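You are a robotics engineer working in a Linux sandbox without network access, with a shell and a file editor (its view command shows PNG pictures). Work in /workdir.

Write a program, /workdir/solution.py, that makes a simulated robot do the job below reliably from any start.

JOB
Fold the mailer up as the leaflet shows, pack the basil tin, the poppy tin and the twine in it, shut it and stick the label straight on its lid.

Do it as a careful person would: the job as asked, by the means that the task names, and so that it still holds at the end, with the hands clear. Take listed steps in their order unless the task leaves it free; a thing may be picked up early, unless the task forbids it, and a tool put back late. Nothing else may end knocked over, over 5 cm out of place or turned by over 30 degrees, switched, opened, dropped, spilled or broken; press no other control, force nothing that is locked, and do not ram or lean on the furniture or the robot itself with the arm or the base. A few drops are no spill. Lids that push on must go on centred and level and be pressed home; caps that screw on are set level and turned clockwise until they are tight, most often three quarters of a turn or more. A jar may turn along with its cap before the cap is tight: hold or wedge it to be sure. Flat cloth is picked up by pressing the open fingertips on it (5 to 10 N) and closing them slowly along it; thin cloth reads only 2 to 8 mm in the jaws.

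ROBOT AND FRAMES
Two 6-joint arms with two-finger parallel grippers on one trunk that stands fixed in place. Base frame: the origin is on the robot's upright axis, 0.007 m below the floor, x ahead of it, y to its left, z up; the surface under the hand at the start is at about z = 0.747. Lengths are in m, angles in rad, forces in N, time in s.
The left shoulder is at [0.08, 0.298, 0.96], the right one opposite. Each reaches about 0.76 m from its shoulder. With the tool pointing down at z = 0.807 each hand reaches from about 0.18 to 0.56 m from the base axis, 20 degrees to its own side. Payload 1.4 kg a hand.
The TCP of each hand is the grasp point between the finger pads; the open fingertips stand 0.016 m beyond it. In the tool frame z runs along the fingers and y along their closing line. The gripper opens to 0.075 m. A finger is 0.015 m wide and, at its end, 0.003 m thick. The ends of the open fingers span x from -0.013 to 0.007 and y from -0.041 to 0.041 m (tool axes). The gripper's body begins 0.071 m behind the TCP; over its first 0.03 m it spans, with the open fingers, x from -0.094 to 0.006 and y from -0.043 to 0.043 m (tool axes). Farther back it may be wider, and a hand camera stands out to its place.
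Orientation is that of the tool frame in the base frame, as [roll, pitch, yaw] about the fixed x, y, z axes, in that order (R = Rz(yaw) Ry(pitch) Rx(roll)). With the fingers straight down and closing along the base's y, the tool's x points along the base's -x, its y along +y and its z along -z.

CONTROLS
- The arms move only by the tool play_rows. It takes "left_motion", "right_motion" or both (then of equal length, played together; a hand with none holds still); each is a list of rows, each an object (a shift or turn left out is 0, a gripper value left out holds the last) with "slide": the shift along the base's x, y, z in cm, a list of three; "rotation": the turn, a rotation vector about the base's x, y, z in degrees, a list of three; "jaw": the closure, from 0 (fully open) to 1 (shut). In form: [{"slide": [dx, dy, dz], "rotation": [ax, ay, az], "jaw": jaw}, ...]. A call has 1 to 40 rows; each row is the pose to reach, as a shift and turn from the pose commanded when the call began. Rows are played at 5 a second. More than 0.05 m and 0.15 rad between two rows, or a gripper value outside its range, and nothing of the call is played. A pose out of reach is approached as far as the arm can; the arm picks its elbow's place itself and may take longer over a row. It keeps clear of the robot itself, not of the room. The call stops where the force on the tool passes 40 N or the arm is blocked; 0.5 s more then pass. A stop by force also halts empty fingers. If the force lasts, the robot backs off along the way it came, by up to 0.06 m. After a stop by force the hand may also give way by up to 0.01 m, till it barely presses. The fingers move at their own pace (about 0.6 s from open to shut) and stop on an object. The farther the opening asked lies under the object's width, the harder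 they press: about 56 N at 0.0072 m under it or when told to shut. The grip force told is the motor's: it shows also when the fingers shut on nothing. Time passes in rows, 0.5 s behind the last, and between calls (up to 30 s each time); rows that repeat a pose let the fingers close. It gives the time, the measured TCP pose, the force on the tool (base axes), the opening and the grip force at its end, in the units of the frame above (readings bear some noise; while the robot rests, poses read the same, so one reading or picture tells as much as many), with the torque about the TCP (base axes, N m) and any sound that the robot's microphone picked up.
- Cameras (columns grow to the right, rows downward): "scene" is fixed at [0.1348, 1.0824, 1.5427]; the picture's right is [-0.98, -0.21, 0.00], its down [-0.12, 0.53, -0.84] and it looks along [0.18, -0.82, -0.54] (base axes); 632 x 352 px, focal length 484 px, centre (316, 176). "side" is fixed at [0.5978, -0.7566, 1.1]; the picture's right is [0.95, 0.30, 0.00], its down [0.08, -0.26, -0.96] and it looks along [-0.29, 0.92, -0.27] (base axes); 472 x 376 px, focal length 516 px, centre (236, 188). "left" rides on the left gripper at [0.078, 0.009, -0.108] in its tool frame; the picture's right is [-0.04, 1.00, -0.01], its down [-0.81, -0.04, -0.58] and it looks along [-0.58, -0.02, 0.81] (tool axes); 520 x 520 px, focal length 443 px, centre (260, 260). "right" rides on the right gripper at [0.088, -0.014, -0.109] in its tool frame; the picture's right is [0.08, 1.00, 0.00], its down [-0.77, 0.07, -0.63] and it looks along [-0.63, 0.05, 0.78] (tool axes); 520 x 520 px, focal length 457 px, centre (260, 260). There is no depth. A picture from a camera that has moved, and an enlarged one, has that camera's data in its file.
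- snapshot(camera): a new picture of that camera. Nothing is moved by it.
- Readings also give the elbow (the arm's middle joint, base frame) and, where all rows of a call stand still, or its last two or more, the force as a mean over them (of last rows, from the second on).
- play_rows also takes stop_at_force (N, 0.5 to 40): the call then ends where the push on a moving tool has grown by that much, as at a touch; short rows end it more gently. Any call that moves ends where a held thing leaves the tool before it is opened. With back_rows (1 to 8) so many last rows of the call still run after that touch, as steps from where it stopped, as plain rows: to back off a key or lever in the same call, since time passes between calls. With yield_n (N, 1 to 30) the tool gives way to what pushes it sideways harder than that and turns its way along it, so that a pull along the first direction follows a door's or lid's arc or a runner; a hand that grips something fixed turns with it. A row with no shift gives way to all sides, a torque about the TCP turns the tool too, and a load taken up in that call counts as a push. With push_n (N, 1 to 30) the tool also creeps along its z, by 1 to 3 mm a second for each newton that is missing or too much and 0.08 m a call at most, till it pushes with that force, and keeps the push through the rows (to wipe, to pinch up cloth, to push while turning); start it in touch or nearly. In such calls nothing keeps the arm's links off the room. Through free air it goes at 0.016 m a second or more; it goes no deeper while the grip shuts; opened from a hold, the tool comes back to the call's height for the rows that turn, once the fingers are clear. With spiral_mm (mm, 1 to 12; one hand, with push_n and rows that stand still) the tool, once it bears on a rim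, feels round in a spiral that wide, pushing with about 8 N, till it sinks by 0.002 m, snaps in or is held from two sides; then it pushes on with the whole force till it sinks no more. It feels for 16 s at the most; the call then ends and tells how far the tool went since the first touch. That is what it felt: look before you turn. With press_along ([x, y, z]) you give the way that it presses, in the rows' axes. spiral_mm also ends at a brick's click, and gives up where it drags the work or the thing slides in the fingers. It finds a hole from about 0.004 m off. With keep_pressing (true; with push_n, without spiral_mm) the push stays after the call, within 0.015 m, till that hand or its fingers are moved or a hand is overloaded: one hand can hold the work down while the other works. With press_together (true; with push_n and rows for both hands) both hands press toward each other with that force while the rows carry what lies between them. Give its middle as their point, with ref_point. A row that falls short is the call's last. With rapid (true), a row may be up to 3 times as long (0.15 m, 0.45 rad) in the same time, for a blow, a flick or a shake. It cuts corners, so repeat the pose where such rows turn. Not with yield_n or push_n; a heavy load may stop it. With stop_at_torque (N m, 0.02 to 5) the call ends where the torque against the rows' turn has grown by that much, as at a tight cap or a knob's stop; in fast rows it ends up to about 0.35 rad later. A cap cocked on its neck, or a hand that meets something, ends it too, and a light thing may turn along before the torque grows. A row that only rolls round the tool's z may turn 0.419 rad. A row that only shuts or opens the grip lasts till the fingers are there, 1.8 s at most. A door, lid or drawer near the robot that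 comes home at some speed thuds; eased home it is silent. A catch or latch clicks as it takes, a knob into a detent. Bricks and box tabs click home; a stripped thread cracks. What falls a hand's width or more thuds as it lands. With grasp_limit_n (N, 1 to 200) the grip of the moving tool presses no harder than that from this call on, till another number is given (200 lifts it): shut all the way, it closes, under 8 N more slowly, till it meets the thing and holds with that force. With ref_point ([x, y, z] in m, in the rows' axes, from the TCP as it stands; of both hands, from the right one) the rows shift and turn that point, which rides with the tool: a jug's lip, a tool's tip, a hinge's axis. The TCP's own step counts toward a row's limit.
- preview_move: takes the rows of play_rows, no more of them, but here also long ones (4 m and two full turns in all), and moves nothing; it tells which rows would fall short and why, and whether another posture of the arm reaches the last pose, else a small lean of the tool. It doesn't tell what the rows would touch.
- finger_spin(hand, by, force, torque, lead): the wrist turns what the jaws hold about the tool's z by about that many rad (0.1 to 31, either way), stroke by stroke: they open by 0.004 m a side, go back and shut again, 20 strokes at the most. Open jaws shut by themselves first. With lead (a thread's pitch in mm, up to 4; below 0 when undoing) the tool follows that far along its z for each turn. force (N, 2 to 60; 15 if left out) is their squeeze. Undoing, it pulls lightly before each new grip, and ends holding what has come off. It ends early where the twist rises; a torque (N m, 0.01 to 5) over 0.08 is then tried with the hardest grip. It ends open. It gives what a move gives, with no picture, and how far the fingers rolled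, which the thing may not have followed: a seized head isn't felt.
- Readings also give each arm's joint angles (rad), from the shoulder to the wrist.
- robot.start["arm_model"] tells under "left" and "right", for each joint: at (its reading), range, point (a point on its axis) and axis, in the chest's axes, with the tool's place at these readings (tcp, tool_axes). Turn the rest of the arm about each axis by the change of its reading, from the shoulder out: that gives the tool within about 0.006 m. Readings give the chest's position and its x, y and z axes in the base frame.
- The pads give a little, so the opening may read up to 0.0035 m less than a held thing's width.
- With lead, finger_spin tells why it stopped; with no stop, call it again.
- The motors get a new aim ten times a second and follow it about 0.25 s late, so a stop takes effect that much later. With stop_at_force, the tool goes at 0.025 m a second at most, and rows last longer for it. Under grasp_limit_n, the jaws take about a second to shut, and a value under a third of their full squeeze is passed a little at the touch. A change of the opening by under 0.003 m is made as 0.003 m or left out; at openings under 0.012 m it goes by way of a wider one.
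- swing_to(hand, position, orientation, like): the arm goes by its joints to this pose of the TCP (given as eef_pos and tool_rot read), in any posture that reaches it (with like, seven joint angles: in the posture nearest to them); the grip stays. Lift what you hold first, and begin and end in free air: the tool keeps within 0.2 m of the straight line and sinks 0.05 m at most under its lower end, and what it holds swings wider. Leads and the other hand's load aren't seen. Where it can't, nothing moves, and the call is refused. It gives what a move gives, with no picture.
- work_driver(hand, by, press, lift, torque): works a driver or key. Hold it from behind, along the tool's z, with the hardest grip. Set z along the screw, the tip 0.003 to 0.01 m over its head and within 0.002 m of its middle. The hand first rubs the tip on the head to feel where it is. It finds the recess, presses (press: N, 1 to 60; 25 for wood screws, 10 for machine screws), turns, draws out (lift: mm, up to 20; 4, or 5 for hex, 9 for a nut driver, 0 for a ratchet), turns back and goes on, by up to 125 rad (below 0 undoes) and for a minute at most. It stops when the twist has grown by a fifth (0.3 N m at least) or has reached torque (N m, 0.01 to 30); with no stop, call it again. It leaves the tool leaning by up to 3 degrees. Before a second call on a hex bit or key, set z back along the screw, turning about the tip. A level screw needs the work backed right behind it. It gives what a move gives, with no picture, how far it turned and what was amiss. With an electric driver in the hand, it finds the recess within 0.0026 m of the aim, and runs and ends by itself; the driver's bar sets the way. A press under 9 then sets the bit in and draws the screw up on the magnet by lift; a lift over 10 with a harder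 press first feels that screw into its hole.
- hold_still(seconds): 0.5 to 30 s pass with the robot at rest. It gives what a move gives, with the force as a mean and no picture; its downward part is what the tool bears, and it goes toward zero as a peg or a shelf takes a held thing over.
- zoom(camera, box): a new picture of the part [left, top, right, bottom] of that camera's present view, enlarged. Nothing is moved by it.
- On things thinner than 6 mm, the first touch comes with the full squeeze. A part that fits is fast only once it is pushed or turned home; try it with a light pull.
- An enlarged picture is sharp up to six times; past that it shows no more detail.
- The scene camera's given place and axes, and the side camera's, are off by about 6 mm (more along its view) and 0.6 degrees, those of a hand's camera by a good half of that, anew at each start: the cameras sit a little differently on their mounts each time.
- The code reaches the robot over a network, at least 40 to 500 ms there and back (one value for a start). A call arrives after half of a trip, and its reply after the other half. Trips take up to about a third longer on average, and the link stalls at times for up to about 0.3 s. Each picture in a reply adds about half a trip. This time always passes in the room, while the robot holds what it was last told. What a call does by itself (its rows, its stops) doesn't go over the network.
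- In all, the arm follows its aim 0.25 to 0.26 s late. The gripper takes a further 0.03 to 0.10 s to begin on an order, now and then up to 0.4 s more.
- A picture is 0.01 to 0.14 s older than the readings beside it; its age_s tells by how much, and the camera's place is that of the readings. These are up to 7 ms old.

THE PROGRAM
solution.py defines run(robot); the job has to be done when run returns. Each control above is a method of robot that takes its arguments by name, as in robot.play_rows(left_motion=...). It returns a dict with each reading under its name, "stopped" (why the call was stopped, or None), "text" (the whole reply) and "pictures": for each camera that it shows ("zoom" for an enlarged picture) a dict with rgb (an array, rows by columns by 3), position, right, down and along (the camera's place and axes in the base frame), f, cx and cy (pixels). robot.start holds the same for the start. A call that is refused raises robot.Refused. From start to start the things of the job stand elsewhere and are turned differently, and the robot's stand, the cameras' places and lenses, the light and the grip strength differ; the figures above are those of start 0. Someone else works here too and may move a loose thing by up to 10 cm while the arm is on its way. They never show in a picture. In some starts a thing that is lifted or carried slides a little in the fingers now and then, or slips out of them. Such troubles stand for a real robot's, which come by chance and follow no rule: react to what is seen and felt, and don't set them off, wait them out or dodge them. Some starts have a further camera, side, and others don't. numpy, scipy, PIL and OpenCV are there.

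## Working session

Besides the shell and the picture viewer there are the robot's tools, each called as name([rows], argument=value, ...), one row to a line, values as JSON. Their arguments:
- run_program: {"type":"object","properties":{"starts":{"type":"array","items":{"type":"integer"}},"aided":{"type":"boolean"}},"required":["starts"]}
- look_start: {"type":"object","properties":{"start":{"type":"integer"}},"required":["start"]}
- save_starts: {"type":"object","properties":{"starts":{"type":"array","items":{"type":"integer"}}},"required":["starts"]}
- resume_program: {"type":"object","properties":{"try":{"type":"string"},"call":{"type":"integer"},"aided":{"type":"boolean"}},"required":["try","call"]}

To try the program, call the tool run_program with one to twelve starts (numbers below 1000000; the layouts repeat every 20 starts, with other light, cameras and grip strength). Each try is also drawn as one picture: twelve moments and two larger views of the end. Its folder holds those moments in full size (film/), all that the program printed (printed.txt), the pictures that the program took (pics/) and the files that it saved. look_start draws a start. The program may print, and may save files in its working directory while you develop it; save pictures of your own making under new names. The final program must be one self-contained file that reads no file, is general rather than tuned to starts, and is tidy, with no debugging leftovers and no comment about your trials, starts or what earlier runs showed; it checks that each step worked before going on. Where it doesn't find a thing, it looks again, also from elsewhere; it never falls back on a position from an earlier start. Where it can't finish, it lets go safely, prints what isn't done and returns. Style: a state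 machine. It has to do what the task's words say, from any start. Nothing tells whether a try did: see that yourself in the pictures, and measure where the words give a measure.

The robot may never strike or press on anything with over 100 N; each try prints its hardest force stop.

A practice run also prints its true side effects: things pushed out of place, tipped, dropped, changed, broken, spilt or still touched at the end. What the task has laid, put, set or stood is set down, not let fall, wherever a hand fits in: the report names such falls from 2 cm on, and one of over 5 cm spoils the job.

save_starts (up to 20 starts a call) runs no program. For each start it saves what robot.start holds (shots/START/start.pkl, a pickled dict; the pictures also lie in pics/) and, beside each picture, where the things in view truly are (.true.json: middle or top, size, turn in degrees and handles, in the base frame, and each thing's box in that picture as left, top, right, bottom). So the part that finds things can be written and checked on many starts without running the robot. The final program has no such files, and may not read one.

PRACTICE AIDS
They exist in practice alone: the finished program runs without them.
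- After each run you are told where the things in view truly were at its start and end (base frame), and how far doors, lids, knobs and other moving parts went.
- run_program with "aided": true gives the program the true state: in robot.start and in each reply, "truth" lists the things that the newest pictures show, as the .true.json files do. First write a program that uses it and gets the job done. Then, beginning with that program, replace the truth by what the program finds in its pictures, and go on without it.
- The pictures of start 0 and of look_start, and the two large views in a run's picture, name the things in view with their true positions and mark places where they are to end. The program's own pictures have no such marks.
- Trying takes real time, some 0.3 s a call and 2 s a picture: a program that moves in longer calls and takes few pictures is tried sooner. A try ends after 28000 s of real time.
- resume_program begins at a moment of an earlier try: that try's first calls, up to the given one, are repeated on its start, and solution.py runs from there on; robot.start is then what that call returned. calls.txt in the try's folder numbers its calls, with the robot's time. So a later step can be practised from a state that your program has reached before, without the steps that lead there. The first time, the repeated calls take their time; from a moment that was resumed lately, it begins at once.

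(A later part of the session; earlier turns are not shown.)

View /workdir/v/a.png

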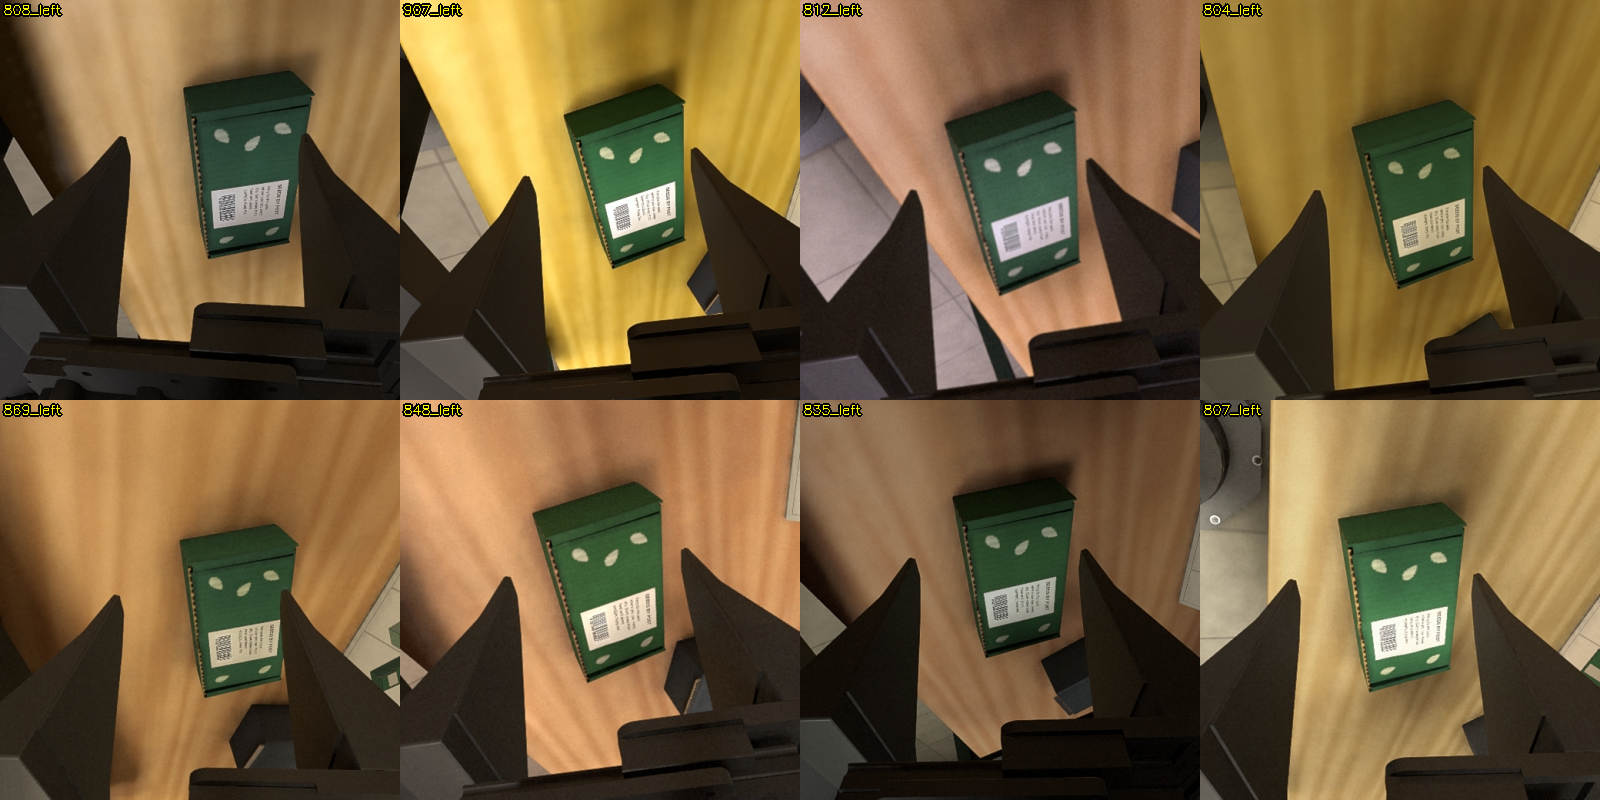

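View /workdir/runs/119_start349/film.png

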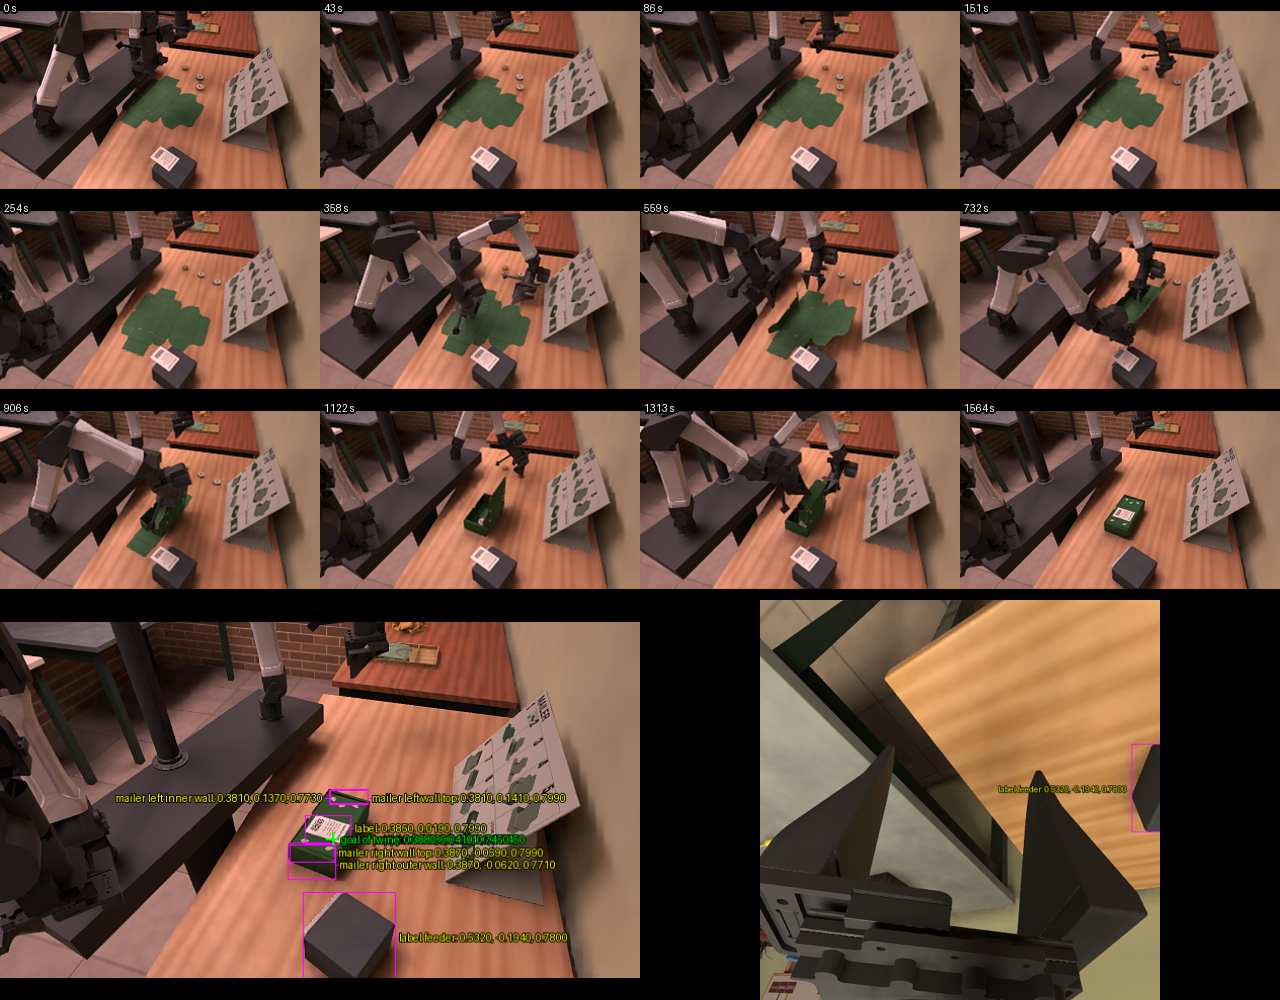

